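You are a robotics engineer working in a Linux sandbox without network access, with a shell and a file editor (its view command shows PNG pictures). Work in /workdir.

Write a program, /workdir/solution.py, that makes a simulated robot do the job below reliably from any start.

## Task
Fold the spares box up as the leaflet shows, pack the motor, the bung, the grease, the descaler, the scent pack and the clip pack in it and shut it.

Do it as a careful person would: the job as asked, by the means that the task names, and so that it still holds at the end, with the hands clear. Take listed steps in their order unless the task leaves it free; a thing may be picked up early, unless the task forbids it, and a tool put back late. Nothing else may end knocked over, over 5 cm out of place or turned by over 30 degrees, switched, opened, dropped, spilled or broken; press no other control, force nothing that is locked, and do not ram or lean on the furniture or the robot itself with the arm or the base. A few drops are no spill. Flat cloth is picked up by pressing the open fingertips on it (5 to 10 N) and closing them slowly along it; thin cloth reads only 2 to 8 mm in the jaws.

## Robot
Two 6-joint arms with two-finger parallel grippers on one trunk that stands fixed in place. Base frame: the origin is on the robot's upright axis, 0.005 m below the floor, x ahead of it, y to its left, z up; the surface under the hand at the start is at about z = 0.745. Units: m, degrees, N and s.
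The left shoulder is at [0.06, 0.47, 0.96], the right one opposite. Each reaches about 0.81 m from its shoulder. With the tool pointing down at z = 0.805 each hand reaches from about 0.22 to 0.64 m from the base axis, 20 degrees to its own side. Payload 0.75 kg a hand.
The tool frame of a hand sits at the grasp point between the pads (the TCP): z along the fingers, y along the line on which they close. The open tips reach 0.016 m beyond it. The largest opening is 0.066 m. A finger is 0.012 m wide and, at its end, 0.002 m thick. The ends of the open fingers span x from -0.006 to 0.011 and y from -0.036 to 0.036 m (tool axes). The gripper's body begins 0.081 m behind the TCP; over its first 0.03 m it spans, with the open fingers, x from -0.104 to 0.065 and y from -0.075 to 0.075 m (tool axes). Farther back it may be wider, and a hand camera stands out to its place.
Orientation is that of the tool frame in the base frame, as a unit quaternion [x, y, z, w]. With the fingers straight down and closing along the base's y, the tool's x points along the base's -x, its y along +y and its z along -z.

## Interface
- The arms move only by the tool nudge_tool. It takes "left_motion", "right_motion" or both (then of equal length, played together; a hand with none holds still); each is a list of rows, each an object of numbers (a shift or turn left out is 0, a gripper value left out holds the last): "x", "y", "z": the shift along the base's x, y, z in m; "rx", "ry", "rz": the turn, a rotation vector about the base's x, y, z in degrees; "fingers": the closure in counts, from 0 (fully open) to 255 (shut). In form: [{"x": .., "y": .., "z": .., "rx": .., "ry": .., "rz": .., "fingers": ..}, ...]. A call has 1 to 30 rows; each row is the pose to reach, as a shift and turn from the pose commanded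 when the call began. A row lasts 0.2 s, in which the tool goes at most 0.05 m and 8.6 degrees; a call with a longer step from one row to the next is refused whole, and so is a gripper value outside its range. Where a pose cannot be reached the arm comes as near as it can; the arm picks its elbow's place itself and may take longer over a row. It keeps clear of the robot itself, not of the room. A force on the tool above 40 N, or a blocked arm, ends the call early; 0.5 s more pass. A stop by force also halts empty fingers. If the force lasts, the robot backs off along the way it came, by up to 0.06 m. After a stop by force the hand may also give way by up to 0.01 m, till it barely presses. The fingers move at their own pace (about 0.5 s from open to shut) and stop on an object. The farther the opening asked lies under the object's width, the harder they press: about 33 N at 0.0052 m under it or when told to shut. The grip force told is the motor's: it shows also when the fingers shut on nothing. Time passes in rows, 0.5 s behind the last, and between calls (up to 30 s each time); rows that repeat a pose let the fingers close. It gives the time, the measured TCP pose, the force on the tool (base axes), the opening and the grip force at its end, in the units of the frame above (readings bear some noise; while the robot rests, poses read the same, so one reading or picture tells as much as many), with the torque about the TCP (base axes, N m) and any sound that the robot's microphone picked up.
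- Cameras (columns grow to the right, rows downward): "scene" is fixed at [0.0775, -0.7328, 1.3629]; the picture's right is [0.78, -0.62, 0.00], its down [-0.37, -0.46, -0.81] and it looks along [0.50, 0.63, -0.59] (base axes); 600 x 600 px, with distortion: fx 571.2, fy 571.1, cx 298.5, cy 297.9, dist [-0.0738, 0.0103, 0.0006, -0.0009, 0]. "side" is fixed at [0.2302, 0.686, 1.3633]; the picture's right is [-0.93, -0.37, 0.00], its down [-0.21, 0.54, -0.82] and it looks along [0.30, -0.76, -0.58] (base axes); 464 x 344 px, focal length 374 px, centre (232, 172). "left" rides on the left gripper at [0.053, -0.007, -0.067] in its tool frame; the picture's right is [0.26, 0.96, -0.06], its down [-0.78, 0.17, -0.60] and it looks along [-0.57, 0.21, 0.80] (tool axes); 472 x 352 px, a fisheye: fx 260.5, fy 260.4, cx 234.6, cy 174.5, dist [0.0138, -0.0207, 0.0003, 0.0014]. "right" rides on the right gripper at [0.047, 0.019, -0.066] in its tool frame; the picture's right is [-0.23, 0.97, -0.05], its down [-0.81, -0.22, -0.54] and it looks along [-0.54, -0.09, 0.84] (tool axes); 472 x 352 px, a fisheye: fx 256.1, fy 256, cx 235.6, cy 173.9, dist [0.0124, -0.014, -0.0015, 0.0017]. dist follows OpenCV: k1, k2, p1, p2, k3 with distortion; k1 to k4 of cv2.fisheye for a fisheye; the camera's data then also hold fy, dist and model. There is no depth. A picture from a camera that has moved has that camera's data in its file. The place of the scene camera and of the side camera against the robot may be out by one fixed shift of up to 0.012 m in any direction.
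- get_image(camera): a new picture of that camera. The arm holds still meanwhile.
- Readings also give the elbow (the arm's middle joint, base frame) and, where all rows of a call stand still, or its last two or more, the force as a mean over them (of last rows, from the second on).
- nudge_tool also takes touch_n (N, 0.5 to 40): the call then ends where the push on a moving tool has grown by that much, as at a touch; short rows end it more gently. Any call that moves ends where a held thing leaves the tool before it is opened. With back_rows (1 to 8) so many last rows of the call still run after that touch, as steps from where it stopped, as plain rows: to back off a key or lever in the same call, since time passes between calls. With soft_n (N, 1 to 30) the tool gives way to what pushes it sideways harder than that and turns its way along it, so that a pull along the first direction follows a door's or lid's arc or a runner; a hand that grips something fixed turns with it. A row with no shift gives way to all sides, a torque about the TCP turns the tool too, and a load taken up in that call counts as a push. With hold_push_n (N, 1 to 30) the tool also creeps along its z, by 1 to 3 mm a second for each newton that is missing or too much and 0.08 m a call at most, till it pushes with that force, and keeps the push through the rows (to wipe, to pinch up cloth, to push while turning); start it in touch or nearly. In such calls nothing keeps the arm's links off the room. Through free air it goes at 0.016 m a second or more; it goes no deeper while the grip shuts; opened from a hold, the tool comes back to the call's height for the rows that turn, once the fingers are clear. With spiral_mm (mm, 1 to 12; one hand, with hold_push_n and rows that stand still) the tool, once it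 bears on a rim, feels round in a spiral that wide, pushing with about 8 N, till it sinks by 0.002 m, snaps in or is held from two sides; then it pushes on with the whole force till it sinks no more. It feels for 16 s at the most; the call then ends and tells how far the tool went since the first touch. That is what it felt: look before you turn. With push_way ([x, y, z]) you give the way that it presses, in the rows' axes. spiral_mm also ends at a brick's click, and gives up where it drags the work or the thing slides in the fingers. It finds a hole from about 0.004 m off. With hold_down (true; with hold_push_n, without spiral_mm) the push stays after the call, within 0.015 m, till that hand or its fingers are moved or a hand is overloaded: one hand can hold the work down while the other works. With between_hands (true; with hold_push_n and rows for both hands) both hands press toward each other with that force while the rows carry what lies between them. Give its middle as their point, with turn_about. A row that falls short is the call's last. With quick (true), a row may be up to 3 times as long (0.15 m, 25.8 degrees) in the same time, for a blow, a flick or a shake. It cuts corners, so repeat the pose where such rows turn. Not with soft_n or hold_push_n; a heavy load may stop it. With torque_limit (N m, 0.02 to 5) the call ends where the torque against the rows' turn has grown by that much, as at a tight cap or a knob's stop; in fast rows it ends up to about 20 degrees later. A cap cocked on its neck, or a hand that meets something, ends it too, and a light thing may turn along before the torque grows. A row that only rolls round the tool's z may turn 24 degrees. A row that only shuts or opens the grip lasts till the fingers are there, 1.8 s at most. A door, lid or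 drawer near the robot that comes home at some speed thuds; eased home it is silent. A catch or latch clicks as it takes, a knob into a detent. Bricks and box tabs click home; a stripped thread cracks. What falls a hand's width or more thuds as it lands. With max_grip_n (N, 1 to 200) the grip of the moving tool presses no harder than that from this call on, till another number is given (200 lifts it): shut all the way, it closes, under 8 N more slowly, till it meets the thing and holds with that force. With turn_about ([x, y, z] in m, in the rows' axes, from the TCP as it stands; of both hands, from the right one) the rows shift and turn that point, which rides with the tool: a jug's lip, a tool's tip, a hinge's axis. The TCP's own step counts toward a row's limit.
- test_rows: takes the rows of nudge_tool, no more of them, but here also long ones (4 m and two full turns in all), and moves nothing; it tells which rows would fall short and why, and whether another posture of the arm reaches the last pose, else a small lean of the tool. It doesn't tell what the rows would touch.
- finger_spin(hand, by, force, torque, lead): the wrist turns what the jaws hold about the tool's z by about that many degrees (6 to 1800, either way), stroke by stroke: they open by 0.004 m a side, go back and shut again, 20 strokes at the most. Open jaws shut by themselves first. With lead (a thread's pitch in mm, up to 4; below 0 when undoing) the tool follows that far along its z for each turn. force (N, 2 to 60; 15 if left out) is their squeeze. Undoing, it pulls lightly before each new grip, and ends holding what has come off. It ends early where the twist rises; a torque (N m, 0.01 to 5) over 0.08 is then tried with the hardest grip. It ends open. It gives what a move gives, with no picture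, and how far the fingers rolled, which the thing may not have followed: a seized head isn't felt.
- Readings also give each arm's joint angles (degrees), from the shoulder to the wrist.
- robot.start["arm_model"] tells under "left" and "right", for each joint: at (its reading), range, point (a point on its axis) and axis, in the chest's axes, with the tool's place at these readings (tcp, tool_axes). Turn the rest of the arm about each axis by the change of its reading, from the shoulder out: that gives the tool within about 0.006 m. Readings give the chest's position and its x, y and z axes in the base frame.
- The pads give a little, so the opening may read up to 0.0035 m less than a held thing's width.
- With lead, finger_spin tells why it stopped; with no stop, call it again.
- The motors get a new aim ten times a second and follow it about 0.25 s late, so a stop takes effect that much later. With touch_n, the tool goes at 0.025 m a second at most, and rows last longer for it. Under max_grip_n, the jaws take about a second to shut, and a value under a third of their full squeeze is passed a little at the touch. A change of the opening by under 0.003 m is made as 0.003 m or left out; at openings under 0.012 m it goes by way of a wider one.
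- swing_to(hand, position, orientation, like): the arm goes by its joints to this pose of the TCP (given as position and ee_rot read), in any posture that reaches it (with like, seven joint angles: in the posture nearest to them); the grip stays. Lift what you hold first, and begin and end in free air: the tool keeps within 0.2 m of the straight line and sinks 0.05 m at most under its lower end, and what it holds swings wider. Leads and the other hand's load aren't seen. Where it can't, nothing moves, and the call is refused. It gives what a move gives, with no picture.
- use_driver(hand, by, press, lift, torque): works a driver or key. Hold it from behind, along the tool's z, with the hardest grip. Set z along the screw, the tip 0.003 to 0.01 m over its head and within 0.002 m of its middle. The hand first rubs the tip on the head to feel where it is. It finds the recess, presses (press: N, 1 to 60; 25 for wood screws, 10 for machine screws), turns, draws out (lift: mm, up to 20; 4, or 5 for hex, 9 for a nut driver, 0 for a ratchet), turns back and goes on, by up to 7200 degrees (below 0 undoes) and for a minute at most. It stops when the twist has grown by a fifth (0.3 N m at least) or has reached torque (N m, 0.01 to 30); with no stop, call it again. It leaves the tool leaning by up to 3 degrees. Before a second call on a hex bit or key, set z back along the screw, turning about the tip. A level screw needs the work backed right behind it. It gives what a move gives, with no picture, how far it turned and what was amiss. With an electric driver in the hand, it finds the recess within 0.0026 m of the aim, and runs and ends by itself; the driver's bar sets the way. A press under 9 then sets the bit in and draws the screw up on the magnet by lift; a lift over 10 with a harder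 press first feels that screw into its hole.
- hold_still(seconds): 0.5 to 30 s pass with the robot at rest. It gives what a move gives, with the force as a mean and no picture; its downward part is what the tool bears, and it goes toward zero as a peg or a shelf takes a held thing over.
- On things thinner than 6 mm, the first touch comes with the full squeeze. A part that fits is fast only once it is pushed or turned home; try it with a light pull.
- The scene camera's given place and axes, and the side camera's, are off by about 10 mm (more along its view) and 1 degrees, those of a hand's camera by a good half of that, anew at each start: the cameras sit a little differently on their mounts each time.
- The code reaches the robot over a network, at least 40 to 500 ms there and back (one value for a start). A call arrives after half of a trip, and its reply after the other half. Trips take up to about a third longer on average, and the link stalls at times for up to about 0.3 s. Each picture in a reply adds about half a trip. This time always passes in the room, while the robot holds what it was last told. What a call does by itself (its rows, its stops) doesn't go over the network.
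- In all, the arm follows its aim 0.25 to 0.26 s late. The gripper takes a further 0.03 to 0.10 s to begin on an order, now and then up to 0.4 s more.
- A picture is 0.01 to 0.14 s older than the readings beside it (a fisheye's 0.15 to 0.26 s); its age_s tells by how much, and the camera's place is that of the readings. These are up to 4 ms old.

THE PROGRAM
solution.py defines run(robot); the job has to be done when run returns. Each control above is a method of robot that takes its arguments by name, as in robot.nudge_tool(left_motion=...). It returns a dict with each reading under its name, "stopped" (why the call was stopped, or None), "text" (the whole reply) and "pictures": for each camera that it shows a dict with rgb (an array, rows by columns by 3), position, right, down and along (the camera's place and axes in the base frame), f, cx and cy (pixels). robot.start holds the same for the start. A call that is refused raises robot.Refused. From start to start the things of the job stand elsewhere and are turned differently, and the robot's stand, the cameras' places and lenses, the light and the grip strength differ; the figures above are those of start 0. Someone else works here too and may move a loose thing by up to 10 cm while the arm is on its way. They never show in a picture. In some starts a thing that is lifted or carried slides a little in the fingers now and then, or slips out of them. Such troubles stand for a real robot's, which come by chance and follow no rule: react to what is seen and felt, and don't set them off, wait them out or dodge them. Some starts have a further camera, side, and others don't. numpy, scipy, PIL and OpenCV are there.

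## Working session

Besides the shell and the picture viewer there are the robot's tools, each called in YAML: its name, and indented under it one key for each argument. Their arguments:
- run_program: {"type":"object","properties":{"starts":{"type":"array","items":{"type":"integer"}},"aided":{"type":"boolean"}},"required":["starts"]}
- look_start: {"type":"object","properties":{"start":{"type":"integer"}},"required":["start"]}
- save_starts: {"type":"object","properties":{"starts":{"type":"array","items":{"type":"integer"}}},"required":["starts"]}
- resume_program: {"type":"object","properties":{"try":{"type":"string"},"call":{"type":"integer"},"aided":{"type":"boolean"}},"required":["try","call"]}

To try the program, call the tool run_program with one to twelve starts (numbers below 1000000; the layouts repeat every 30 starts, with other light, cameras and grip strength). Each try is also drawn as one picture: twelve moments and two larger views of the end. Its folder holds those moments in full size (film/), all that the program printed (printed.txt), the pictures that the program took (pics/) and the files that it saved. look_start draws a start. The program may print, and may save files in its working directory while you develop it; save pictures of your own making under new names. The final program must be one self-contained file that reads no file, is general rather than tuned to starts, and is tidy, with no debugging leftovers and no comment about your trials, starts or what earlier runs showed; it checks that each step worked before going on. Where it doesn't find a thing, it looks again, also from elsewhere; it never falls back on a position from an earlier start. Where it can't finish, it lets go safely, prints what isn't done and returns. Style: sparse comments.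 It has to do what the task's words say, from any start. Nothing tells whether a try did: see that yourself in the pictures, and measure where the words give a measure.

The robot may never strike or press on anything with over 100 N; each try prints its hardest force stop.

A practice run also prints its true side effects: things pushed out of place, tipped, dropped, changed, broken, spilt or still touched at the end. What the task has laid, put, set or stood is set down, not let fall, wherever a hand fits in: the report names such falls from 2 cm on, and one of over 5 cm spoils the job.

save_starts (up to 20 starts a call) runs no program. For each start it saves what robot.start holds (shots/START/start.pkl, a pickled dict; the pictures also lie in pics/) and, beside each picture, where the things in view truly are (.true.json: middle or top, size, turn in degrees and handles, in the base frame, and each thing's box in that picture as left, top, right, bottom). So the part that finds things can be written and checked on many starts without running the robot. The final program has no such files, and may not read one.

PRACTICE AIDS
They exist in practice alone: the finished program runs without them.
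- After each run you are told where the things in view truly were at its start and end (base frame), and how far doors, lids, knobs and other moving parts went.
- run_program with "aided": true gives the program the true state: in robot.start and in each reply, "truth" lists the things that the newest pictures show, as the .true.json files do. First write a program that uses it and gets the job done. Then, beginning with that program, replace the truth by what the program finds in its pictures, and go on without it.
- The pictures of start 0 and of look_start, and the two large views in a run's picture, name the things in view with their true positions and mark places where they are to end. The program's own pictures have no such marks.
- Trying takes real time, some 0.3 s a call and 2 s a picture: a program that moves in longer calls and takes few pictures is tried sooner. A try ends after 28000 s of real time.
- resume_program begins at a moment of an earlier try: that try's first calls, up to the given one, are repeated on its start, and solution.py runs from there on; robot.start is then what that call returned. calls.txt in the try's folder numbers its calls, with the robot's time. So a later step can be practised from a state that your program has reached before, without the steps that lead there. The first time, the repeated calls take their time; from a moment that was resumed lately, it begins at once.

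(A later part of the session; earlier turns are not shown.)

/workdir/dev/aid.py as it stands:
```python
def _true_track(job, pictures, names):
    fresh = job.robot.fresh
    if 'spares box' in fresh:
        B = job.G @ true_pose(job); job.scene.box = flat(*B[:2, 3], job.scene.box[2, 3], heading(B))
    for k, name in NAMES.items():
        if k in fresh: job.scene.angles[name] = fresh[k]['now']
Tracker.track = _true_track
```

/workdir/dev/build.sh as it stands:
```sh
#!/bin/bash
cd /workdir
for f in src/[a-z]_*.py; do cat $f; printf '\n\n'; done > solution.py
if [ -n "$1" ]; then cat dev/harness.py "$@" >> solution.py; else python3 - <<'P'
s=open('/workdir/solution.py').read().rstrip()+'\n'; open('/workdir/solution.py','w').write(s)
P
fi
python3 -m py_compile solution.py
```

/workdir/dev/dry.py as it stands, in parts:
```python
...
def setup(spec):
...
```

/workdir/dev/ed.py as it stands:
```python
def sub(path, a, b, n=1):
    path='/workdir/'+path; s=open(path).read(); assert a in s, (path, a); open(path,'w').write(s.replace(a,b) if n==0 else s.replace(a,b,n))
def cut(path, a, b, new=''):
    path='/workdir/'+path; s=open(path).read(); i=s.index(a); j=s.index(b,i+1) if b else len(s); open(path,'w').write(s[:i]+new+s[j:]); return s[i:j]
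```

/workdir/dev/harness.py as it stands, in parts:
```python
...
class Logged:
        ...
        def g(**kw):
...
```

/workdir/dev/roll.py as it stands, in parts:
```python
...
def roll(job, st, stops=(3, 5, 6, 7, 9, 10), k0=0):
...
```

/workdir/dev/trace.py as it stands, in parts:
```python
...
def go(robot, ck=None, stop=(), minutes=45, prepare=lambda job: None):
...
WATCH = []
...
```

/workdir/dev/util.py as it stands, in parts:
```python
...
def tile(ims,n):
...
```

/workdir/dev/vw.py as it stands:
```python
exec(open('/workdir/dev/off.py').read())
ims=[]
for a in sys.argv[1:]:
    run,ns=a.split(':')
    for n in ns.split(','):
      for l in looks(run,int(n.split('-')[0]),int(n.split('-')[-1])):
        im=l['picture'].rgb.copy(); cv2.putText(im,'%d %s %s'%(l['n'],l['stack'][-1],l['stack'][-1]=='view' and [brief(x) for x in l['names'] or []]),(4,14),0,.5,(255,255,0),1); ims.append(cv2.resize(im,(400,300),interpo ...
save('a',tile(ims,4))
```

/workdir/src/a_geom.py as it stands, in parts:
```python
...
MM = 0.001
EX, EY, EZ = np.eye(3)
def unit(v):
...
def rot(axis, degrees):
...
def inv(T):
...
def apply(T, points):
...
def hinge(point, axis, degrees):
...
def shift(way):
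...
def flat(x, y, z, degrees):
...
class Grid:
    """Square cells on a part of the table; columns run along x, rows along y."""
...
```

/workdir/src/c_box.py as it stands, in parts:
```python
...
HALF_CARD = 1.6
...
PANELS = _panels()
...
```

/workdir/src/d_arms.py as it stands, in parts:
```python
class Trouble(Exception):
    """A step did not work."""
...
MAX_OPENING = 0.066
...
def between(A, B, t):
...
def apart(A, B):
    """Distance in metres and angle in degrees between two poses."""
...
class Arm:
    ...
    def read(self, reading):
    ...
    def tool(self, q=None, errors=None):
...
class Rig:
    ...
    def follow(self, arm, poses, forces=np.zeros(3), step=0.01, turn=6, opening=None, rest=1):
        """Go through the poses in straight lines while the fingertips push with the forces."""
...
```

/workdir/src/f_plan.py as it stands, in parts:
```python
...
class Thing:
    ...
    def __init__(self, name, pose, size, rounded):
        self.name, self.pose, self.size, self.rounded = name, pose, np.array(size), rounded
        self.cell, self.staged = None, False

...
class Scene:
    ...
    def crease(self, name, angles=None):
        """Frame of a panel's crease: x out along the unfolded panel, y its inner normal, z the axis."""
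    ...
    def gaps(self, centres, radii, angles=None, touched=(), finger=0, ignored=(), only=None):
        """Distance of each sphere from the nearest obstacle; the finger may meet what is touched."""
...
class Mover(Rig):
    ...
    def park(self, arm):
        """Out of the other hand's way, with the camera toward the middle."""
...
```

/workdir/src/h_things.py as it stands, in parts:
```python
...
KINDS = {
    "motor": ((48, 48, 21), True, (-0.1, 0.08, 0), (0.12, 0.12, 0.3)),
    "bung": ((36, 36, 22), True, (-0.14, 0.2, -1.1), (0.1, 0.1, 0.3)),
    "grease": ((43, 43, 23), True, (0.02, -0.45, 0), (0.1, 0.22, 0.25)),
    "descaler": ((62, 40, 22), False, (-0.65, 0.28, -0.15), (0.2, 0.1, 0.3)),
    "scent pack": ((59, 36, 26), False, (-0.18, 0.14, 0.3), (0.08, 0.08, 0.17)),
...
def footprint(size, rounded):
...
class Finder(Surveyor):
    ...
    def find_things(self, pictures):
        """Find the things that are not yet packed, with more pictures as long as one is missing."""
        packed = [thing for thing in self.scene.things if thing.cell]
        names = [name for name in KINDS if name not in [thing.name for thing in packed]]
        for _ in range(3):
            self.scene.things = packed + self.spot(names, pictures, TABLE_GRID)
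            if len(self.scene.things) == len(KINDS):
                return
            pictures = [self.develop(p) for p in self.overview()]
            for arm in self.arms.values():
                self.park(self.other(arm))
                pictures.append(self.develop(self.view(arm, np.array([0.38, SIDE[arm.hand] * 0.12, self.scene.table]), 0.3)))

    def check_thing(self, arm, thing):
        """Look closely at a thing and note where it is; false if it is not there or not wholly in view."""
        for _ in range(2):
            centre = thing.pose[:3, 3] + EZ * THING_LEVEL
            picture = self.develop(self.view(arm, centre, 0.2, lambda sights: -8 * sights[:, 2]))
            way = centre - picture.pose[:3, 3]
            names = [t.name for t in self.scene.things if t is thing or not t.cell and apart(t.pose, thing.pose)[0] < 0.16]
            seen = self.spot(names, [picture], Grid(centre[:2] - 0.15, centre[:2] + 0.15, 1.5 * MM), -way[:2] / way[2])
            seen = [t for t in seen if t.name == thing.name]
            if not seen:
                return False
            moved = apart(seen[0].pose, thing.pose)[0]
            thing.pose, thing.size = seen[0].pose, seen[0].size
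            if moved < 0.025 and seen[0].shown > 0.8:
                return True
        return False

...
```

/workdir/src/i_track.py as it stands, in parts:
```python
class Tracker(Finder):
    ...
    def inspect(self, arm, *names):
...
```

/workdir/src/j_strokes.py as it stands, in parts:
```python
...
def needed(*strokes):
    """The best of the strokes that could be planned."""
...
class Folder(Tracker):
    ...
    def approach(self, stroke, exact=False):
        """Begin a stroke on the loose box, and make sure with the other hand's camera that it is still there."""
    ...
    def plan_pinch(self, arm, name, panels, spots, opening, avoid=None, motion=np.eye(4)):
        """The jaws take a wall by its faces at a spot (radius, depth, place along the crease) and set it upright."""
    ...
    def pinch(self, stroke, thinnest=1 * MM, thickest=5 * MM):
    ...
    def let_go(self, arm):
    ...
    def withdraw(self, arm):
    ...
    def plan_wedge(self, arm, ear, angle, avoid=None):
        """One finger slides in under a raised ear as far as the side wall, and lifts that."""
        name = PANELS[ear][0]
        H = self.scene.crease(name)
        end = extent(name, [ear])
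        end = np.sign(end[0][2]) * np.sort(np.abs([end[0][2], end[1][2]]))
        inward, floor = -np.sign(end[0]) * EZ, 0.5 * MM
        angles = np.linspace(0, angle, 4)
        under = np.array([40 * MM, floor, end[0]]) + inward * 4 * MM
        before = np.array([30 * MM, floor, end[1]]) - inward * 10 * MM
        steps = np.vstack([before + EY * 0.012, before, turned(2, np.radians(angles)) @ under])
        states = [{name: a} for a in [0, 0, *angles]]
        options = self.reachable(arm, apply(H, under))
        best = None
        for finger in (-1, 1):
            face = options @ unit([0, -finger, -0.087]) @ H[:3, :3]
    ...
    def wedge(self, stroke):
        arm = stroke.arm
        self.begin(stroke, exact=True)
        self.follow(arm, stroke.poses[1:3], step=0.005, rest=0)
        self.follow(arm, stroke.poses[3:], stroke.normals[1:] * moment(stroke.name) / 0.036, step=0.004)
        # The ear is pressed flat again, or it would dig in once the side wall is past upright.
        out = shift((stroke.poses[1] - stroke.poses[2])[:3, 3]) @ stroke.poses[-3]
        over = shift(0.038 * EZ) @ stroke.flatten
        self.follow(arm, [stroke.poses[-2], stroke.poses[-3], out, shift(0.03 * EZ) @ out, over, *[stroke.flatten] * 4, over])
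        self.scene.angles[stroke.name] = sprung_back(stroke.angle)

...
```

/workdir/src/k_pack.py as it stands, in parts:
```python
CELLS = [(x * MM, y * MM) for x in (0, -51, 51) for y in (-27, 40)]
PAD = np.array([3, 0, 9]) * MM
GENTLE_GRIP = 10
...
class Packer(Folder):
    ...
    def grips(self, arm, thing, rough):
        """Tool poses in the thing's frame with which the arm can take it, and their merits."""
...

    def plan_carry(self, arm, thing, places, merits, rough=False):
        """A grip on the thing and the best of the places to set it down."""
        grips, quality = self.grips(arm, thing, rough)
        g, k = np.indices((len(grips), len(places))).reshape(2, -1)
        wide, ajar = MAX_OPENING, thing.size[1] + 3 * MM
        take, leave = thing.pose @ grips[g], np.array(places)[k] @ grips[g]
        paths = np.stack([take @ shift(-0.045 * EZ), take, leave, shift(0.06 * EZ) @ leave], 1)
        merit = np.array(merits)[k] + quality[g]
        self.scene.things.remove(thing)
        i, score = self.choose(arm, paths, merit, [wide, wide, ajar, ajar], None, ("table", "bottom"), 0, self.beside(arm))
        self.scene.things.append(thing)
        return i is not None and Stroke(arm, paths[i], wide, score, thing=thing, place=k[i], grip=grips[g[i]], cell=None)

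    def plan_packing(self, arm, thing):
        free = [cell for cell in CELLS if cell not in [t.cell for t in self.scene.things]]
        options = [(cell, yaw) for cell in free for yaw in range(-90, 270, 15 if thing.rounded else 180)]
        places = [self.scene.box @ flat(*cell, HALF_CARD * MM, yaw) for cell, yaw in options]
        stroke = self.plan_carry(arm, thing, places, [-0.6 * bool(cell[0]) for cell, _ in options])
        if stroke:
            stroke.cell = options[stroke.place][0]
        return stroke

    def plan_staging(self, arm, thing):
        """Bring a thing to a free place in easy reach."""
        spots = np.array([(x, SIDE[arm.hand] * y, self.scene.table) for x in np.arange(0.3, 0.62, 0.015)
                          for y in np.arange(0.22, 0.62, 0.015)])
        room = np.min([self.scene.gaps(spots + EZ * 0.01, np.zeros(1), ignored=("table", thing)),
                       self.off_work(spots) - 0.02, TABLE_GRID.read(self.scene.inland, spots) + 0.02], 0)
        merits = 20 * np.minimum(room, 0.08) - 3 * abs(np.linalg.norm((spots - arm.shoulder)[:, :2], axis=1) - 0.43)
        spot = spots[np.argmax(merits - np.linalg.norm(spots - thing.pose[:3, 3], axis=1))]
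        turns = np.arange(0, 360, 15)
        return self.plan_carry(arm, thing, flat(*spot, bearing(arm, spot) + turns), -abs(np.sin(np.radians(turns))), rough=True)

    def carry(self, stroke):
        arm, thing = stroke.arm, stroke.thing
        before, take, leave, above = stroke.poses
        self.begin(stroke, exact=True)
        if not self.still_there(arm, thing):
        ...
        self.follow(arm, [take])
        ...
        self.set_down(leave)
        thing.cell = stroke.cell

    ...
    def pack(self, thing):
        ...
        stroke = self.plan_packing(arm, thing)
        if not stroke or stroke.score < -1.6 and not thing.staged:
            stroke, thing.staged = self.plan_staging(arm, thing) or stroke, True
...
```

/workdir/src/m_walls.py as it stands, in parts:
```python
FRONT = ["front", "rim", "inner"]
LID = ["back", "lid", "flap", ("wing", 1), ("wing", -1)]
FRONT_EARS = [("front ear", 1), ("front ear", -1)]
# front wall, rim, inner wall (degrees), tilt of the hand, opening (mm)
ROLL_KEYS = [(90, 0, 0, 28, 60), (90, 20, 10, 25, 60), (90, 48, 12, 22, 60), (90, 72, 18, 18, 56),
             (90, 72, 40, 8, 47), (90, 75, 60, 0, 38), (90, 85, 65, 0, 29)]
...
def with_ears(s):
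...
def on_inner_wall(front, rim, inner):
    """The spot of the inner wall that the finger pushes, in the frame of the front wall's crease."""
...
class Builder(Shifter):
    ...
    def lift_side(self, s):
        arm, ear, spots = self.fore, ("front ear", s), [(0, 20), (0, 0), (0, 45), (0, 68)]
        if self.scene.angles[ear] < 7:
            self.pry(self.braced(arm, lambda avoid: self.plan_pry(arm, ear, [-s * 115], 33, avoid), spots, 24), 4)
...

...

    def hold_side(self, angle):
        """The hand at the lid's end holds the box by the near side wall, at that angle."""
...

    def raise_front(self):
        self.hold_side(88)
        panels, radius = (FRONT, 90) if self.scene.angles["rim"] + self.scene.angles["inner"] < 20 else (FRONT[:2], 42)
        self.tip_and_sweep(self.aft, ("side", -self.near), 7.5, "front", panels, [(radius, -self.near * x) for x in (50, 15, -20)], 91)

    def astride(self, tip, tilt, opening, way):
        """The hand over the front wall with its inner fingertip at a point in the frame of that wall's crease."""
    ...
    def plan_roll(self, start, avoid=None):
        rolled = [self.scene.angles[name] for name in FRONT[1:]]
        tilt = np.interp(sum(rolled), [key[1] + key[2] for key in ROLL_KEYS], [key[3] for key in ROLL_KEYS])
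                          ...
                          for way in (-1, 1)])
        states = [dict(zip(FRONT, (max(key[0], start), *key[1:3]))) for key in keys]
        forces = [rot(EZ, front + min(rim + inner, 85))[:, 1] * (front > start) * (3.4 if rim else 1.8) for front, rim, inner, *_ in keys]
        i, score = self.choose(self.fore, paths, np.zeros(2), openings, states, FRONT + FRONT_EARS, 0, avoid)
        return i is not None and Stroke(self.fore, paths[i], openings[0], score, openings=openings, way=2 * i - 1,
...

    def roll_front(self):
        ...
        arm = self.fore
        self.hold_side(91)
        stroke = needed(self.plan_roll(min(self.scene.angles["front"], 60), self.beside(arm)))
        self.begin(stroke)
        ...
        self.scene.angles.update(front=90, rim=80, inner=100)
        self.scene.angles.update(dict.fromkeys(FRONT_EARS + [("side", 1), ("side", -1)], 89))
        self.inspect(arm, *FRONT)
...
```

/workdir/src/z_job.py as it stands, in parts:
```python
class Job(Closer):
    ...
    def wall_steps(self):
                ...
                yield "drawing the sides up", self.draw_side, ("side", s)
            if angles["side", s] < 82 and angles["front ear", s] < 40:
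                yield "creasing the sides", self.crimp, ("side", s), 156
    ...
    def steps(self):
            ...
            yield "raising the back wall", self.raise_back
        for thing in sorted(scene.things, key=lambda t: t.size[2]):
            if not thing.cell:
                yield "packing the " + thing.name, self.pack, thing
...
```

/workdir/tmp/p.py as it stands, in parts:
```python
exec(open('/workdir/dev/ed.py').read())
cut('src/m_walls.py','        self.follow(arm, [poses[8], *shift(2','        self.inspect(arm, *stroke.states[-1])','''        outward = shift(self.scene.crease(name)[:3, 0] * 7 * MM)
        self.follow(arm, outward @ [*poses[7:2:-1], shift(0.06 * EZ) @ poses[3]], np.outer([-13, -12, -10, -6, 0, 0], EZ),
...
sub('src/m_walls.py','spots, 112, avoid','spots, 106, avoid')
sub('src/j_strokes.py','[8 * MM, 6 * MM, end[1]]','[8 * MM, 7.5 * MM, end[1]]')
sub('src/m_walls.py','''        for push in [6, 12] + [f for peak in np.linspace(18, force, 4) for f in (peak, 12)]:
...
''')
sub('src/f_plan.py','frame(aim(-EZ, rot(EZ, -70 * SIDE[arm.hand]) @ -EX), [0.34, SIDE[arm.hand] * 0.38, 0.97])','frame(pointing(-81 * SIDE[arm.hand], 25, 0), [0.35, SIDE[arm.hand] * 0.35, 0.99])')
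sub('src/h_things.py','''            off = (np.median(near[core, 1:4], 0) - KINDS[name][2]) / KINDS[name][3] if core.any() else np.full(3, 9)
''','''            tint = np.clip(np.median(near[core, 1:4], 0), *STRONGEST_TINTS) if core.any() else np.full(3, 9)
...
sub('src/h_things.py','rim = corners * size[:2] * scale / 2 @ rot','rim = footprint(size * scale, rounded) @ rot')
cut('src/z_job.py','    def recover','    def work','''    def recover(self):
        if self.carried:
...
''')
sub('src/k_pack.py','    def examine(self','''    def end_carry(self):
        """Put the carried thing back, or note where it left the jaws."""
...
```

```bash
cd /workdir && python3 dev/tips.py 062_start11 183 184 192; python3 dev/tips.py 062_start11 157 160 166; echo; python3 dev/tips.py 062_start16 209 210 218; echo; python3 dev/tips.py 062_start16 482 483 497; python3 dev/vw.py 062_start11:183,196,210 062_start16:482,500,560,577,630
```

```text
184 t425 r 30 [ 258.1 -187.1  163.5] [ 219.  -183.5  110.4] z [ 68  57 -46] o66.0 g0.1 [ 9  3 -4] 
185 t428 r 12 [ 151.1 -124.    69.5] [ 123.5 -147.    14.1] z [ 32  81 -50] o66.0 g0.0 [-5 -3  4] 
186 t429 r 2 [ 149.1 -122.7   69.5] [ 121.4 -146.    14.3] z [ 32  81 -50] o66.0 g0.1 [ 6  3 -6] 
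187 t430 r 2 [ 148.6 -123.6   71.1] [ 120.9 -147.1   16. ] z [ 32  80 -50] o66.0 g0.0 [ 7  4 -5] 
188 t432 r 2 [ 149.1 -124.3   71.3] [ 121.6 -147.4   16. ] z [ 32  81 -50] o66.0 g0.0 [-5 -1  4] 
189 t436 r 18 [184.5 -84.2  56.3] [ 155.8 -106.3    1.2] z [ 37  78 -51] o66.0 g0.6 [-10 -16   8] 
190 t441 r 21 [129.8 -37.6  96. ] [103.6 -61.4  40.3] z [ 30  82 -49] o66.0 g0.0 [ 6  3 -7] 
191 t448 r 30 [ 125.6 -105.    93.7] [  98.1 -128.4   38.5] z [ 32  80 -50] o66.0 g0.1 [ 6  2 -7] 
192 t449 r 2 [ 126.8 -104.9  103.4] [  99.2 -128.3   48.2] z [ 32  80 -50] o66.0 g0.0 [ 6  3 -6] 
160 t383 l 29 [ 4.4 20.8 19.1] [ 4.4 20.8 19.1] z [ 62 -45 -64] o0.0 g22.5 [-3  5  4] 
164 t386 l 3 [ 3.8 19.8  6.3] [ 3.8 19.8  6.3] z [ 62 -46 -64] o0.0 g22.7 [-3  4  5] 
165 t388 l 4 [ 1.2 20.2  5. ] [ 1.2 20.2  5. ] z [ 59 -46 -66] o0.0 g22.9 [ 2  1 26] 
166 t392 r 15 [  35.5 -176.3   93.9] [ -19.4 -139.6   93.9] z [ 19  29 -94] o66.0 g0.0 [-4 -5  1] 

210 t396 r 30 [ 124.4 -114.6   74.1] [ 124.3 -148.1   17.2] z [ 18  85 -50] o66.0 g0.1 [ 1 -1  2] 
211 t397 r 3 [ 129.3 -116.1   71.2] [ 122.  -148.3   14.1] z [ 19  84 -50] o66.0 g0.1 [1 0 2] 
212 t398 r 2 [ 129.9 -115.8   69.9] [ 122.  -147.8   12.8] z [ 19  84 -50] o66.0 g0.1 [-7 -3  3] 
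213 t399 r 2 [ 128.7 -115.    72.4] [ 122.  -147.1   15.2] z [ 19  85 -50] o66.0 g0.0 [ 1  0 -5] 
214 t400 r 2 [ 129.1 -114.9   72.1] [ 122.7 -147.2   14.9] z [ 19  85 -50] o66.0 g0.1 [-5 -2  2] 
215 t404 r 18 [144.3 -50.1  58.1] [136.5 -82.1   0.9] z [ 20  84 -50] o66.0 g0.1 [-10  -8   5] 
216 t407 r 14 [126.4 -50.4  86.4] [119.2 -82.8  29.4] z [ 20  84 -50] o66.0 g0.0 [14  1 -9] 
217 t414 r 30 [107.6 -94.3 104.4] [ 100.3 -126.4   47.1] z [ 19  85 -50] o66.0 g0.0 [ 7  3 -6] 
218 t415 r 1 [107.3 -94.5 104. ] [ 100.  -126.5   46.8] z [ 19  85 -50] o66.0 g0.0 [ 7  3 -6] 

483 t985 l 2 [-91.   30.7  25.5] [-93.1  30.8  25.5] z [ -2 -26 -97] o2.1 g22.2 [-4  8  6] 
484 t988 r 16 [   6.1 -209.2    1. ] [   6.  -165.9   41.5] z [  0  68 -73] o59.3 g0.1 [-6 -2  5] 
485 t995 r 30 [   5.2 -107.8   59.1] [  5.2 -53.4  82.6] z [  0  40 -92] o59.3 g0.1 [-6 -9  4] 
486 t998 r 10 [  6.1 -85.2  36.3] [  6.3 -38.4  43.1] z [  0  15 -99] o47.3 g0.0 [-8 -8  6] 
487 t999 l 3 [-90.7  31.1  25.4] [-92.8  31.1  25.4] z [  3 -26 -96] o2.1 g23.0 [ 6 -8 -2] 
488 t1001 r 6 [  5.8 -82.   21.4] [  5.8 -53.9  21.6] z [   1    1 -100] o28.1 g1.7 [-3 -3  7] 
489 t1003 r 11 [  4.2 -86.4  25.9] [  4.5 -53.9  18. ] z [ -1 -24 -97] o33.5 g2.1 [ -9 -10   2] 
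490 t1005 r 6 [  4.8 -85.8  25.3] [  4.8 -58.4  18.9] z [  1 -23 -97] o28.1 g2.3 [ 8 11  0] 
491 t1007 r 7 [  4.8 -83.2  24.8] [  4.8 -60.8  21.5] z [  1 -15 -99] o22.6 g8.6 [6 9 2] 
492 t1009 r 8 [  5.2 -83.   24.3] [  5.2 -64.9  23.3] z [   1   -6 -100] o18.2 g16.1 [5 8 4] 
493 t1012 r 8 [  5.4 -82.1  24.1] [  5.4 -68.6  24.2] z [   1    1 -100] o13.5 g16.3 [3 5 4] 
494 t1014 r 8 [  5.2 -82.   24. ] [  5.3 -68.1  22.9] z [   0   -7 -100] o14.0 g14.7 [-10  -9  12] 
495 t1016 r 8 [  3.5 -87.9  18.5] [  3.3 -58.   18.7] z [   1    1 -100] o29.9 g0.6 [ 7 10 -3] 
496 t1018 r 6 [  6.8 -92.8  66.6] [  6.8 -63.2  66.8] z [   1    0 -100] o29.6 g0.0 [ 0  1 -4] 
497 t1020 r 8 [-28.6 -83.4 163.3] [-10.6 -21.1 174.5] z [-24  24 -94] o65.8 g0.1 [ 1  1 -3] 
```

View /workdir/tmp/a.png

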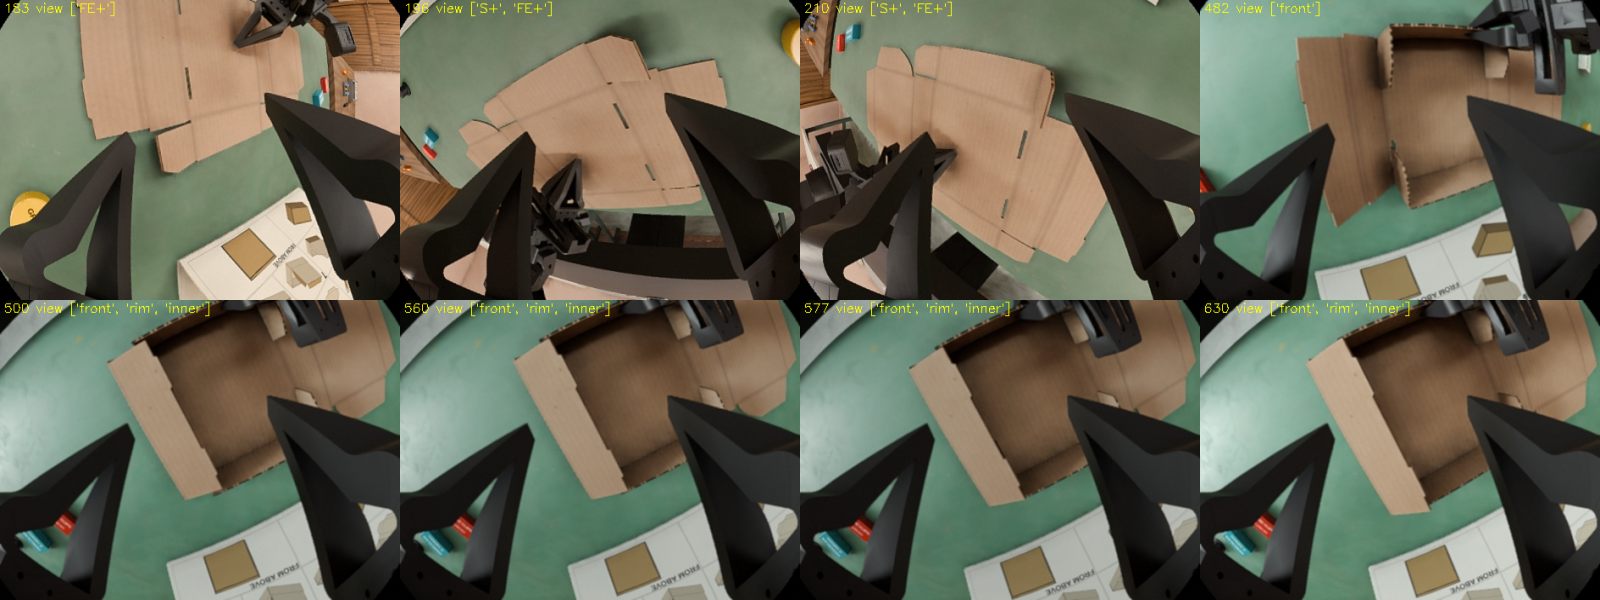

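```bash
cd /workdir && grep -h -B2 -A1 "roll_front" runs/05[4-9]*/printed.txt runs/060*/printed.txt | cut -c1-150 | head -40; n=$(grep roll_front runs/060_start0/printed.txt | head -1 | cut -d' ' -f1 | tr -d '#'); python3 dev/tips.py 060_start0 $n $((n+3)) $((n+14)); python3 dev/tips.py 062_start16 560 563 573
```

```text
#257 fold_ear BE- 162 L-0.3 [413 6 -1] S-=77 BE-=89(-10)
#262 raise_front  L-0.5 R-0.8 [413 6 -2] front=42 S-=87 BE-=84
#279 roll_front  R-0.2 [411 7 -1] front=52 rim=57 inner=47 S+=89(73) FE+=83
#296 roll_front  R-0.2 [413 11 -1] front=90(52) FE+=78
#312 roll_front  R-0.2 [412 8 -1] front=23 rim=80(57)
#328 raise_front  R-0.1 [413 9 -1] rim=57
--
    381 r follow o30 g0 [1 2 0] inner=100
    383 r follow o30 g0 [1 2 0]
#356 roll_front  R-0.2 [399 1 -0] front=90 rim=79 inner=100 FE-=90 S+=89 FE+=90
    387 l follow o2 g33 [0 0 0]
359 t921 r 30 [-169.9 -295.2  259.9] [-229.5 -296.4  254.9] z [  7  47 -88] o59.8 g0.0 [-4 -1 -3] 
360 t927 r 27 [   7.  -205.6    7.8] [   6.4 -161.3   48. ] z [  0  67 -74] o59.8 g0.0 [-4 -2  3] 
361 t934 r 30 [  4.6 -99.9  50.2] [  4.5 -44.2  71.5] z [ -1  36 -93] o59.6 g0.1 [-6 -8  5] 
362 t936 r 7 [  6.1 -86.2  35. ] [  6.1 -40.1  41.4] z [  0  14 -99] o46.6 g0.4 [-6 -7  4] 
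364 t937 l 2 [-91.2  32.8  24.1] [-89.4  32.8  24.1] z [  4 -34 -94] o1.8 g33.3 [ 6 -8 -1] 
366 t940 r 6 [  8.5 -81.6  20.4] [  8.2 -52.   20.6] z [   0    1 -100] o29.6 g1.2 [-2  0  6] 
368 t943 r 11 [  7.5 -86.4  27.3] [  7.7 -54.6  19.4] z [  0 -24 -97] o32.8 g3.0 [-7 -9  3] 
370 t945 r 6 [  7.8 -85.4  26.2] [  7.7 -58.3  19.7] z [  1 -23 -97] o27.8 g3.5 [ 8 11  0] 
563 t1172 r 15 [  5.4 -86.6  37.5] [  5.8 -40.   44.5] z [  1  15 -99] o47.1 g0.5 [ -7 -10   8] 
564 t1174 l 4 [-90.6  17.3  20.5] [-92.7  17.3  20.5] z [  3 -33 -94] o2.1 g22.7 [ 4 -7 -2] 
565 t1176 r 7 [  7.  -80.3  39.9] [  7.1 -37.4  41.7] z [   2    4 -100] o42.9 g23.4 [-1  1 24] 
566 t1178 r 12 [  7.7 -79.1  48.2] [  8.1 -35.6  39.9] z [  2 -19 -98] o44.2 g23.5 [-5 -6 17] 
567 t1183 r 18 [  8.3 -78.   47.8] [  8.4 -41.4  40.9] z [  3 -19 -98] o37.2 g19.0 [ 3  9 25] 
568 t1188 r 20 [  8.3 -78.2  47.7] [  8.4 -51.6  44.6] z [  3 -11 -99] o26.8 g13.1 [-1  1 18] 
569 t1192 r 19 [  8.8 -77.4  46.7] [  8.8 -56.6  46. ] z [   3   -3 -100] o20.8 g20.3 [-1  1 21] 
570 t1197 r 19 [  9.5 -77.9  33. ] [  9.5 -66.7  33.2] z [   2    2 -100] o11.2 g1.8 [-2 -2 30] 
571 t1200 r 12 [  3.6 -81.4  15.8] [  3.6 -71.8  15. ] z [   0   -8 -100] o9.6 g2.5 [-5 -6  4] 
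572 t1202 r 6 [  0.8 -87.3  15.5] [  0.6 -56.9  15.9] z [   0    1 -100] o30.4 g0.5 [ 6 10 -4] 
573 t1204 r 7 [  5.1 -91.9  66.5] [  5.1 -62.   66.7] z [   0    1 -100] o29.9 g0.0 [ 0  0 -4] 
```

```bash
cd /workdir && grep -n "S+=" runs/060_start0/printed.txt | cut -c1-90 | tail -4; python3 - <<'P'
exec(open('dev/ed.py').read())
sub('src/j_strokes.py','''        inward, floor = -np.sign(end[0]) * EZ, 0.5 * MM
''','''        inward, floor = -np.sign(end[0]) * EZ, 1 * MM
''')
sub('src/j_strokes.py','''        self.follow(arm, stroke.poses[1:3], step=0.005, rest=0)
        self.follow(arm, stroke.poses[3:], stroke.normals''','''        way, lift = unit((stroke.poses[2] - stroke.poses[1])[:3, 3]), 0
        for k, done in enumerate((0, 0.08, 0.35, 0.6, 0.8, 1, 1, 1, 1)):
            T = between(*stroke.poses[1:3], done)
            self.follow(arm, [shift(lift * EZ) @ T], max(k - 2, 0) * (0.8 * way + 0.3 * EZ), step=0.005)
            miss = apply(T, stroke.tip) - apply(arm.tool(), stroke.tip)
            lift += 0.7 * miss[2]
            if done == 1 and miss @ way < 8 * MM:
                break
        else:
            self.follow(arm, stroke.poses[1::-1])
            raise Trouble("the finger did not get under the side wall")
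        self.follow(arm, stroke.poses[3:], stroke.normals''')
sub('src/m_walls.py','''self.scene.angles[ear] < 7:''','''self.scene.angles[ear] < 8:''')
cut('src/m_walls.py','    def hold_side(self','    def raise_front','''    def hold_side(self, side, angle):
        """The hand at the lid's end holds the box by a side wall, at that angle."""
        arm = self.aft
        if arm.holds != side:
            self.withdraw(self.fore)
            self.let_go(arm)
            spots = [(40, 0, -side[1] * y) for y in (0, 20, 35)]
            self.grasp = needed(self.plan_pinch(arm, side, with_ears(side[1]), spots, 0.04, needed(self.plan_roll(46)).balls))
            self.approach(self.grasp)
            self.pinch(self.grasp)
        H = self.scene.crease(side)
        self.follow(arm, [hinge(H[:3, 3], H[:3, 2], angle - 90) @ self.grasp.poses[2]], -4 * EZ, step=0.003)
        self.scene.angles[side] = min(angle, 89)

''')
sub('src/m_walls.py','''        self.hold_side(88)
        panels, radius''','''        self.hold_side(("side", self.near), 88)
        panels, radius''')
cut('src/m_walls.py','        rolled = [self.scene.angles[name] for name in FRONT[1:]]','        states = [dict(zip(FRONT, (max(key[0]','''        """The inner finger draws the wall up, or the outer one if the wall is already hooked over."""
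        rolled = [self.scene.angles[name] for name in FRONT[1:]]
        hooked = sum(rolled) > 70
        tilt = np.interp(sum(rolled), [0, 69, 70, 110, 150], [28, 21, 32, 16, 5])
        share = np.interp(sum(rolled), [0, 70], [0.23, 0.75])
        keys = [(front, *rolled, tilt + share * (90 - front), 60 + 6 * hooked) for front in (start - 12, start, (start + 90) / 2, 90)]
        keys += [key for key in ROLL_KEYS[1:-3] if key[1] + key[2] > sum(rolled) and not hooked] + ROLL_KEYS[-3:]
        openings, tips = np.array([key[4] for key in keys]) * MM, [on_inner_wall(*key[:3]) for key in keys]
        if hooked:
            tips[:4] = [rot(EZ, key[0]) @ [42, -HALF_CARD, 0] * MM - rot(EZ, -key[3])[:, 0] * MAX_OPENING for key in keys[:4]]
        paths = np.array([[self.astride(tip, key[3], key[4] * MM, way) for tip, key in zip(tips, keys)] for way in (-1, 1)])
''')
sub('src/m_walls.py','''        forces = [rot(EZ, front + min(rim + inner, 85))[:, 1] * (front > start) * (3.4 if rim else 1.8) for front, rim, inner, *_ in keys]
''','''        forces = [rot(EZ, front + min(rim + inner, 85) * (opening < 66))[:, 1] * (front > start) * (3.4 if rim > 10 else 1.8)
                  for front, rim, inner, _, opening in keys]
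''')
sub('src/m_walls.py','''        self.hold_side(91)
''','''        self.let_go(self.aft)
        self.scene.angles.update({side: min(self.scene.angles[side], 84) for side in SIDES})
        self.inspect(arm, *SIDES, "front")
        side = min(SIDES, key=self.scene.angles.get)
        self.hold_side(side, 91)
''')
sub('src/m_walls.py','''        self.hold_side(88)
        self.follow(arm, stroke.poses[-2:]''','''        self.hold_side(side, 88)
        self.follow(arm, stroke.poses[-2:]''')
sub('src/m_walls.py','''        self.hold_side(88)
''','''        self.hold_side(self.aft.holds if self.aft.holds in SIDES else ("side", self.near), 88)
''')
sub('src/m_walls.py','''FRONT_EARS = [''','''SIDES = [("side", 1), ("side", -1)]
FRONT_EARS = [''')
sub('src/m_walls.py','FRONT_EARS + [("side", 1), ("side", -1)]','FRONT_EARS + SIDES')
sub('src/z_job.py','''angles["side", s] < 82 and''','''angles["side", s] < (82 if s == self.near else 79) and''')
P
V=1 UNTIL="raising the back wall" timeout 500 python3 dev/dry.py 16 7 21:420,20,4 21:385,-20,-4 2>&1 | grep -i "front\b\|_front\|FAIL\|==" | grep -v ear
```

```text
19:#260 turn_ear FE+ L-0.8 R-0.1 [398 0 -0] S+=79 FE+=58
29:    363 r follow o47 g0 [2 2 1] front=90 rim=96 inner=14 FE-=90 S+=90 FE+=94
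34:    373 r follow o22 g8 [1 2 1] rim=90 inner=71 S+=89 FE+=90
40:#356 roll_front  R-0.2 [399 1 -0] front=90 rim=79 inner=100 FE-=90 S+=89 FE+=90
== 16 x400/400 miss 5: set_asidebung R-0.0 (-114,0,0) 0.4s
raise_front L-0.4 (-90,20,-180) R-0.8 (78,60,-90) 0.5s
roll_front L-0.8 (-90,35,180) R-0.1 (-90,0,-90) 0.3s
lock_front26 R-0.3 (67,60,-90) 0.1s
== 7 x400/400 miss 7: set_asidemotor R-0.0 (165,0,0) 0.3s
raise_front R-0.4 (-90,20,180) L-0.8 (99,60,90) 0.5s
roll_front R-0.4 (-90,20,180) L-0.2 (-90,0,90) 0.3s
lock_front26 L-0.2 (111,60,90) 0.1s
== 21:420,20,4 x420/420 miss 0: lift_side1 L-0.8 (-78,50,45) R-0.1 (15,30,-165) 0.2s
raise_front L-0.4 (-90,20,-180) R-0.8 (97,60,90) 0.4s
roll_front L-0.7 (-90,40,-0) R-0.3 (-90,0,-90) posturer-0.2 0.2s
lock_front26 R-0.3 (63,60,-90) 0.1s
== 21:385,-20,-4 x385/385 miss 0: lift_side1 L-0.8 (4,50,-30) R-0.0 (107,10,105) 0.2s
raise_front L-0.4 (-90,30,0) R-0.7 (83,60,90) 0.5s
roll_front L-1.1 (-90,45,-0) R-0.2 (-90,0,-90) 0.3s
lock_front26 R-0.2 (72,60,-90) 0.1s
```

```bash
cd /workdir && cat > dev/x.py <<'P'
def experiment(robot):
    def prep(job): WATCH[:]=['shut_lid']
    go(robot, ck='062_start16/ck_500.pkl', minutes=20, prepare=prep)
P
dev/build.sh dev/trace.py dev/aid.py dev/x.py
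```

```text
(no output)
```

resume_program:
  try: "062_start16"
  call: 500
  aided: true

```text
start 16: the program ran to its end; ended at 1529 s after 288 calls; force stops 0; side effects: none; picture: runs/063_start16/film.png
truly, at the start (base frame, m): spares box middle [0.354, 0.079, 0.734], turned -12.0 degrees; motor middle [0.562, 0.438, 0.747], turned 141.0 degrees; spares box inside top [0.354, 0.081, 0.735], turned -12.0 degrees; bung middle [0.403, -0.223, 0.743], turned -148.0 degrees; grease middle [0.581, 0.317, 0.743], turned -135.0 degrees; descaler middle [0.299, -0.186, 0.744], turned -169.0 degrees; scent pack middle [0.301, 0.476, 0.744], turned 167.0 degrees; clip pack middle [0.515, -0.169, 0.741], turned 87.0 degrees; spares box inner wall middle [0.32, -0.082, 0.734], turned to -0.0 degrees (shut 90.0, open 0.0); spares box wall top middle [0.326, -0.054, 0.734], turned to -0.0 degrees (shut 90.0, open 0.0); spares box front wall middle [0.332, -0.026, 0.734], turned to -0.0 degrees (shut 90.0, open 0.0); spares box left front ear middle [0.217, -0.002, 0.734], turned to -0.0 degrees (shut 90.0, open 0.0); spares box lid middle [0.396, 0.284, 0.734], turned to 0.0 degrees (shut 90.0, open 0.0); spares box lid flap middle [0.416, 0.379, 0.734], turned to 0.0 degrees (shut 90.0, open 0.0); spares box right front ear middle [0.447, -0.05, 0.734], turned to -0.0 degrees (shut 90.0, open 0.0); spares box left side middle [0.239, 0.103, 0.734], turned to 0.0 degrees (shut 90.0, open 0.0)
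truly, at the end (base frame, m): spares box middle [0.401, 0.018, 0.734], turned 1.0 degrees; motor middle [0.401, 0.055, 0.75], turned -159.0 degrees; spares box inside top [0.401, 0.019, 0.735], turned 1.0 degrees; bung middle [0.456, -0.008, 0.746], turned 86.0 degrees; grease middle [0.351, 0.054, 0.746], turned -142.0 degrees; descaler middle [0.349, -0.012, 0.747], turned 93.0 degrees; scent pack middle [0.484, 0.55, 0.744], turned -169.0 degrees; clip pack middle [0.409, -0.01, 0.744], turned -86.0 degrees; spares box lid flap middle [0.395, 0.294, 0.846], turned to 1.4 degrees (shut 90.0, open 0.0); spares box right lid wing middle [0.504, 0.215, 0.799], turned to 0.1 degrees (shut 90.0, open 0.0); spares box lid middle [0.397, 0.21, 0.797], turned to -0.8 degrees (shut 90.0, open 0.0); spares box wall top middle [0.403, -0.061, 0.785], turned to 89.6 degrees (shut 90.0, open 0.0); spares box front wall middle [0.403, -0.064, 0.759], turned to 89.4 degrees (shut 90.0, open 0.0); spares box inner wall middle [0.403, -0.057, 0.76], turned to 89.6 degrees (shut 90.0, open 0.0); spares box left lid wing middle [0.29, 0.21, 0.799], turned to 0.7 degrees (shut 90.0, open 0.0); spares box left side middle [0.309, 0.016, 0.759], turned to 89.1 degrees (shut 90.0, open 0.0)
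truly, parts that move: spares box inner wall turns from 90 (shut) to 0 (open) degrees: -0 at the start, -0 to 109.3 on the way, 89.6 at the end; spares box wall top turns from 90 (shut) to 0 (open) degrees: -0 at the start, -0 to 97.1 on the way, 89.6 at the end; spares box front wall turns from 90 (shut) to 0 (open) degrees: -0 at the start, -3 to 90.8 on the way, 89.4 at the end; spares box left front ear turns from 90 (shut) to 0 (open) degrees: -0 at the start, -27.9 to 153.7 on the way, 89.6 at the end; spares box lid turns from 90 (shut) to 0 (open) degrees: 0 at the start, -0.8 to 10.8 on the way, -0.8 at the end; spares box lid flap turns from 90 (shut) to 0 (open) degrees: 0 at the start, 0 to 1.5 on the way, 1.4 at the end; spares box right front ear turns from 90 (shut) to 0 (open) degrees: -0 at the start, -14.7 to 154.6 on the way, 89.6 at the end; spares box left side turns from 90 (shut) to 0 (open) degrees: 0 at the start, 0 to 146.9 on the way, 89.1 at the end
#500 roll_front  L-0.7 R-0.2 [401 12 2] front=90 rim=77 inner=102 S-=89(86) FE-=90 BE-=92 S+=88 FE+=90 BE+=91
#532 lock_front 26 R-0.3 [400 13 2] rim=90 inner=89 S-=89
#547 raise_back  R-0.0 L-0.3 [398 17 2] back=31
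#572 pack clip pack R-0.1 [398 17 2]
#594 pack motor L-0.0 [398 17 2]
#616 pack descaler R-2.8 [398 17 2]
#634 pack bung R-0.9 [398 17 2] ERR[2 -0 1]
#652 pack grease L-1.5 [398 17 2] ERR[2 -0 1]
#672 pack scent pack L-0.0 [398 17 2] ERR[2 -1 1]
#688 pack scent pack L-0.0 [398 17 2] ERR[2 -1 1]
#700 pack scent pack L-0.0 [398 17 2] ERR[2 -1 1]
#712 pack scent pack L-0.0 [398 17 2] ERR[2 -1 1]
#727 pack scent pack L-0.0 [398 17 2] ERR[2 -1 1]
#742 pack scent pack L-0.0 [398 17 2] ERR[2 -1 1]
#757 pack scent pack L-0.0 [398 17 2] ERR[2 -1 1]
#772 pack scent pack L-0.0 [398 17 2] ERR[2 -1 1]
end call 788 sim 1528.7
  File "solution.py", line 2544, in go
    try: job.work()
  File "solution.py", line 2380, in work
    raise Trouble("it did not work after several tries")
devstate.Trouble: it did not work after several tries

real time 371
```

```bash
cd /workdir && python3 - <<'P'
exec(open('dev/ed.py').read())
sub('src/k_pack.py','''CELLS = [(x * MM, y * MM) for x in (0, -51, 51) for y in (-27, 40)]
''','''CELLS = {"motor": (0, 38), "bung": (54, 34), "grease": (-54, 34),
         "descaler": (0, -30), "scent pack": (51, -30), "clip pack": (-51, -30)}
PACKING_FLOOR = Grid((-0.078, -0.066), (0.079, 0.071), 3 * MM)
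''')
cut('src/k_pack.py','    def plan_packing','    def plan_staging','''    def free_places(self, thing):
        """A few places in the box for a thing, near its own cell or else on a low pack, and their merits."""
        scene, floor = self.scene, PACKING_FLOOR.xy.reshape(-1, 2)
        places = flat(*np.tile(floor, (2, 1)).T, HALF_CARD * MM, np.repeat([90, 0], len(floor)))
        rim = footprint(thing.size, thing.rounded)
        rim = apply(places, np.insert(np.linspace(rim, np.roll(rim, 1, 0), 2 if thing.rounded else 5).reshape(-1, 2), 2, 5 * MM, 1))
        room = scene.gaps(apply(scene.box, rim), np.zeros(1), only=[t for t in scene.things if t.packed]).min(1)
        merits = 60 * np.minimum(room - 0.012, 0) - 40 * np.linalg.norm(places[:, :2, 3] - np.multiply(CELLS[thing.name], MM), axis=1)
        merits -= places[:, 0, 0] + 100 * ((room < 4 * MM) | ((rim[..., :2] < floor[0]) | (rim[..., :2] > floor[-1])).any((1, 2)))
        options = [(t.pose @ shift(t.size[2] * EZ), -4) for t in scene.things
                   if t.packed and not t.rounded and t.pose[2, 3] + t.size[2] + thing.size[2] < scene.table + 0.048]
        while merits.max() > -50 and len(options) < 6:
            best = places[merits.argmax()]
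            options.append((scene.box @ best, merits.max()))
            merits[apart(places, best)[0] < 0.002 + 0.003 * len(options)] = -100
        return options

    def plan_packing(self, arm, thing):
        options = [(place @ flat(0, 0, 0, yaw), merit) for place, merit in self.free_places(thing)
                   for yaw in range(0, 360, 15 if thing.rounded else 180)]
        return options and self.plan_carry(arm, thing, *zip(*options), packs=True)

''')
sub('src/k_pack.py','places, merits, rough=False):','places, merits, packs):')
sub('src/k_pack.py','self.grips(arm, thing, rough)\n','self.grips(arm, thing, rough=not packs)\n')
sub('src/k_pack.py','thing=thing, place=k[i], grip=grips[g[i]], cell=None)','thing=thing, grip=grips[g[i]], packs=packs)')
sub('src/k_pack.py',', rough=True)',', packs=False)')
sub('src/k_pack.py','thing.cell = stroke.cell','thing.packed = stroke.packs')
sub('src/k_pack.py','stroke.cell','stroke.packs')
sub('src/f_plan.py','self.cell, self.staged = None, False','self.packed = self.staged = False')
sub('src/h_things.py','thing.cell]','thing.packed]'); sub('src/h_things.py','not t.cell','not t.packed')
sub('src/z_job.py','''key=lambda t: t.size[2]):
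            if not thing.cell:''','''key=lambda t: list(KINDS).index(t.name)):
            if not thing.packed:''')
P
cat > dev/pk.py <<'P'
import sys; specs=sys.argv[1:]; __name__='x'
exec(open('/workdir/dev/dry.py').read())
for spec in specs:
  for side in (-1,1):
    job=setup(spec); sc=job.scene; sc.angles.update({n:90 for n in PANELS if n not in LID+['bottom']}); sc.angles['back']=32
    for a in job.arms.values(): job.park(a)
    out=[]
    for t in list(sc.things):
        for o in sc.things:
            if not o.packed: o.pose=flat(2,0,sc.table,0)
        arm=job.arms['left' if side>0 else 'right']; t.pose=flat(.48,side*.5,sc.table,0)
        t0=time.time(); s=job.plan_packing(arm,t)
        if not s: out.append('NONE'); continue
        t.pose=s.poses[2]@inv(s.grip); t.packed=True; out.append('%.1f%s'%(s.score,(apply(inv(sc.box),t.pose[:3,3])/MM).round().astype(int)))
    print(spec,side,*out,'%.1fs'%(time.time()-t0))
P
python3 dev/pk.py 21:400,0,0 21:420,30,5 21:385,-25,-5 21:425,-20,-4 7:400,10,180
```

```text
21:400,0,0 -1 -0.1[ 0 39  2] -0.2[54 33  2] -0.6[-54  27   2] -0.0[  0 -30   2] -1.0[ 51 -30   2] -1.6[-51 -33   2] 0.0s
21:400,0,0 1 -0.0[ 0 39  2] -0.1[54 33  2] -0.3[-54  33   2] -0.1[  0 -30   2] -1.7[ 51 -30   2] -1.8[-51 -30   2] 0.1s
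21:420,30,5 -1 -0.2[ 0 39  2] -0.9[60 33  2] -2.2[-54  27   2] -0.2[  0 -30   2] -1.6[ 51 -30   2] -1.7[-51 -33   2] 0.0s
21:420,30,5 1 -0.0[ 0 39  2] -0.1[54 33  2] -0.3[-54  33   2] -0.0[  0 -30   2] -1.3[ 51 -30   2] -1.7[-51 -30   2] 0.0s
21:385,-25,-5 -1 -0.1[ 0 39  2] -0.1[54 33  2] -0.3[-54  33   2] -0.0[  0 -30   2] -0.4[ 51 -30   2] -1.5[-51 -30   2] 0.1s
21:385,-25,-5 1 -0.0[ 0 39  2] -0.2[54 33  2] -0.4[-54  27   2] -0.2[  0 -30   2] -2.5[ 51 -30   2] -1.9[-51 -33   2] 0.0s
21:425,-20,-4 -1 -0.1[ 0 39  2] -0.2[54 33  2] -0.6[-54  27   2] -0.0[  0 -30   2] -1.0[ 51 -30   2] -1.6[-51 -33   2] 0.0s
21:425,-20,-4 1 -0.1[ 0 39  2] -0.4[54 33  2] -0.4[-54  27   2] -0.6[  0 -30   2] -3.5[ 51 -30   2] -2.1[-51 -33   2] 0.1s
7:400,10,180 -1 -0.0[ 0 39  2] -0.0[54 33  2] -0.5[-54  33   2] -0.2[  0 -30   2] -1.0[ 51 -30   2] -4.0[ 51 -30  28] 0.1s
7:400,10,180 1 -0.1[ 0 39  2] -0.2[54 33  2] -0.6[-54  33   2] -0.0[  0 -30   2] -0.3[ 51 -30   2] -1.8[-51 -30   2] 0.1s
```

```bash
cd /workdir && sed -i 's/stroke.score < -1.6 and not thing.staged/stroke.score < -2.6 and not thing.staged/' src/k_pack.py && sed -i "s#062_start16/ck_500#063_start16/ck_572#" dev/x.py && dev/build.sh dev/trace.py dev/aid.py dev/x.py; head -2 runs/063_start16/calls.txt; tail -1 runs/063_start16/calls.txt
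```

```text
1 7.0 s nudge_tool
2 11.0 s nudge_tool
788 1528.7 s nudge_tool
```

resume_program:
  try: "063_start16"
  call: 572
  aided: true

```text
start 16: the program ran to its end; ended at 1147 s after 0 calls; force stops 0; side effects: spares front is still touched; spares inner is still touched; picture: runs/064_start16/film.png
truly, at the start (base frame, m): spares box middle [0.354, 0.079, 0.734], turned -12.0 degrees; motor middle [0.562, 0.438, 0.747], turned 141.0 degrees; spares box inside top [0.354, 0.081, 0.735], turned -12.0 degrees; bung middle [0.403, -0.223, 0.743], turned -148.0 degrees; grease middle [0.581, 0.317, 0.743], turned -135.0 degrees; descaler middle [0.299, -0.186, 0.744], turned -169.0 degrees; scent pack middle [0.301, 0.476, 0.744], turned 167.0 degrees; clip pack middle [0.515, -0.169, 0.741], turned 87.0 degrees; spares box inner wall middle [0.32, -0.082, 0.734], turned to -0.0 degrees (shut 90.0, open 0.0); spares box wall top middle [0.326, -0.054, 0.734], turned to -0.0 degrees (shut 90.0, open 0.0); spares box front wall middle [0.332, -0.026, 0.734], turned to -0.0 degrees (shut 90.0, open 0.0); spares box left front ear middle [0.217, -0.002, 0.734], turned to -0.0 degrees (shut 90.0, open 0.0); spares box lid middle [0.396, 0.284, 0.734], turned to 0.0 degrees (shut 90.0, open 0.0); spares box lid flap middle [0.416, 0.379, 0.734], turned to 0.0 degrees (shut 90.0, open 0.0); spares box right front ear middle [0.447, -0.05, 0.734], turned to -0.0 degrees (shut 90.0, open 0.0); spares box left side middle [0.239, 0.103, 0.734], turned to 0.0 degrees (shut 90.0, open 0.0)
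truly, at the end (base frame, m): spares box middle [0.403, 0.017, 0.734], turned 2.0 degrees; motor middle [0.562, 0.438, 0.747], turned 141.0 degrees; spares box inside top [0.403, 0.019, 0.736], turned 2.0 degrees; grease middle [0.496, 0.521, 0.743], turned -128.0 degrees; descaler middle [0.485, -0.43, 0.744], turned -174.0 degrees; scent pack middle [0.301, 0.476, 0.744], turned 167.0 degrees; clip pack middle [0.469, -0.326, 0.741], turned 20.0 degrees; spares box inner wall middle [0.406, -0.058, 0.759], turned to 89.9 degrees (shut 90.0, open 0.0); spares box front wall middle [0.407, -0.065, 0.759], turned to 89.5 degrees (shut 90.0, open 0.0); spares box wall top middle [0.406, -0.062, 0.785], turned to 90.6 degrees (shut 90.0, open 0.0); spares box left front ear middle [0.344, -0.064, 0.76], turned to 89.6 degrees (shut 90.0, open 0.0); spares box right front ear middle [0.469, -0.059, 0.76], turned to 89.6 degrees (shut 90.0, open 0.0); spares box left side middle [0.312, 0.014, 0.76], turned to 89.3 degrees (shut 90.0, open 0.0); spares box right side middle [0.495, 0.02, 0.76], turned to 89.3 degrees (shut 90.0, open 0.0); spares box lid middle [0.396, 0.207, 0.803], turned to -0.3 degrees (shut 90.0, open 0.0); spares box back wall middle [0.4, 0.121, 0.749], turned to 31.4 degrees (shut 90.0, open 0.0)
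truly, parts that move: spares box inner wall turns from 90 (shut) to 0 (open) degrees: -0 at the start, -0 to 109.3 on the way, 89.9 at the end; spares box wall top turns from 90 (shut) to 0 (open) degrees: -0 at the start, -0 to 90.7 on the way, 90.6 at the end; spares box front wall turns from 90 (shut) to 0 (open) degrees: -0 at the start, -0 to 90 on the way, 89.5 at the end; spares box left front ear turns from 90 (shut) to 0 (open) degrees: -0 at the start, -0 to 89.9 on the way, 89.6 at the end; spares box lid turns from 90 (shut) to 0 (open) degrees: 0 at the start, -0.5 to 3.7 on the way, -0.3 at the end; spares box lid flap turns from 90 (shut) to 0 (open) degrees: 0 at the start, 0 to 1.5 on the way, 1.5 at the end; spares box right front ear turns from 90 (shut) to 0 (open) degrees: -0 at the start, -0 to 89.9 on the way, 89.6 at the end; spares box left side turns from 90 (shut) to 0 (open) degrees: 0 at the start, 0 to 89.3 on the way, 89.3 at the end
end call 572 sim 1147.0
  File "solution.py", line 2559, in go
    try: job.work()
  File "solution.py", line 2391, in work
    while step := next(self.steps(), None):
  File "solution.py", line 2362, in steps
    if not thing.packed:
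AttributeError: 'Thing' object has no attribute 'packed'

real time 0
```

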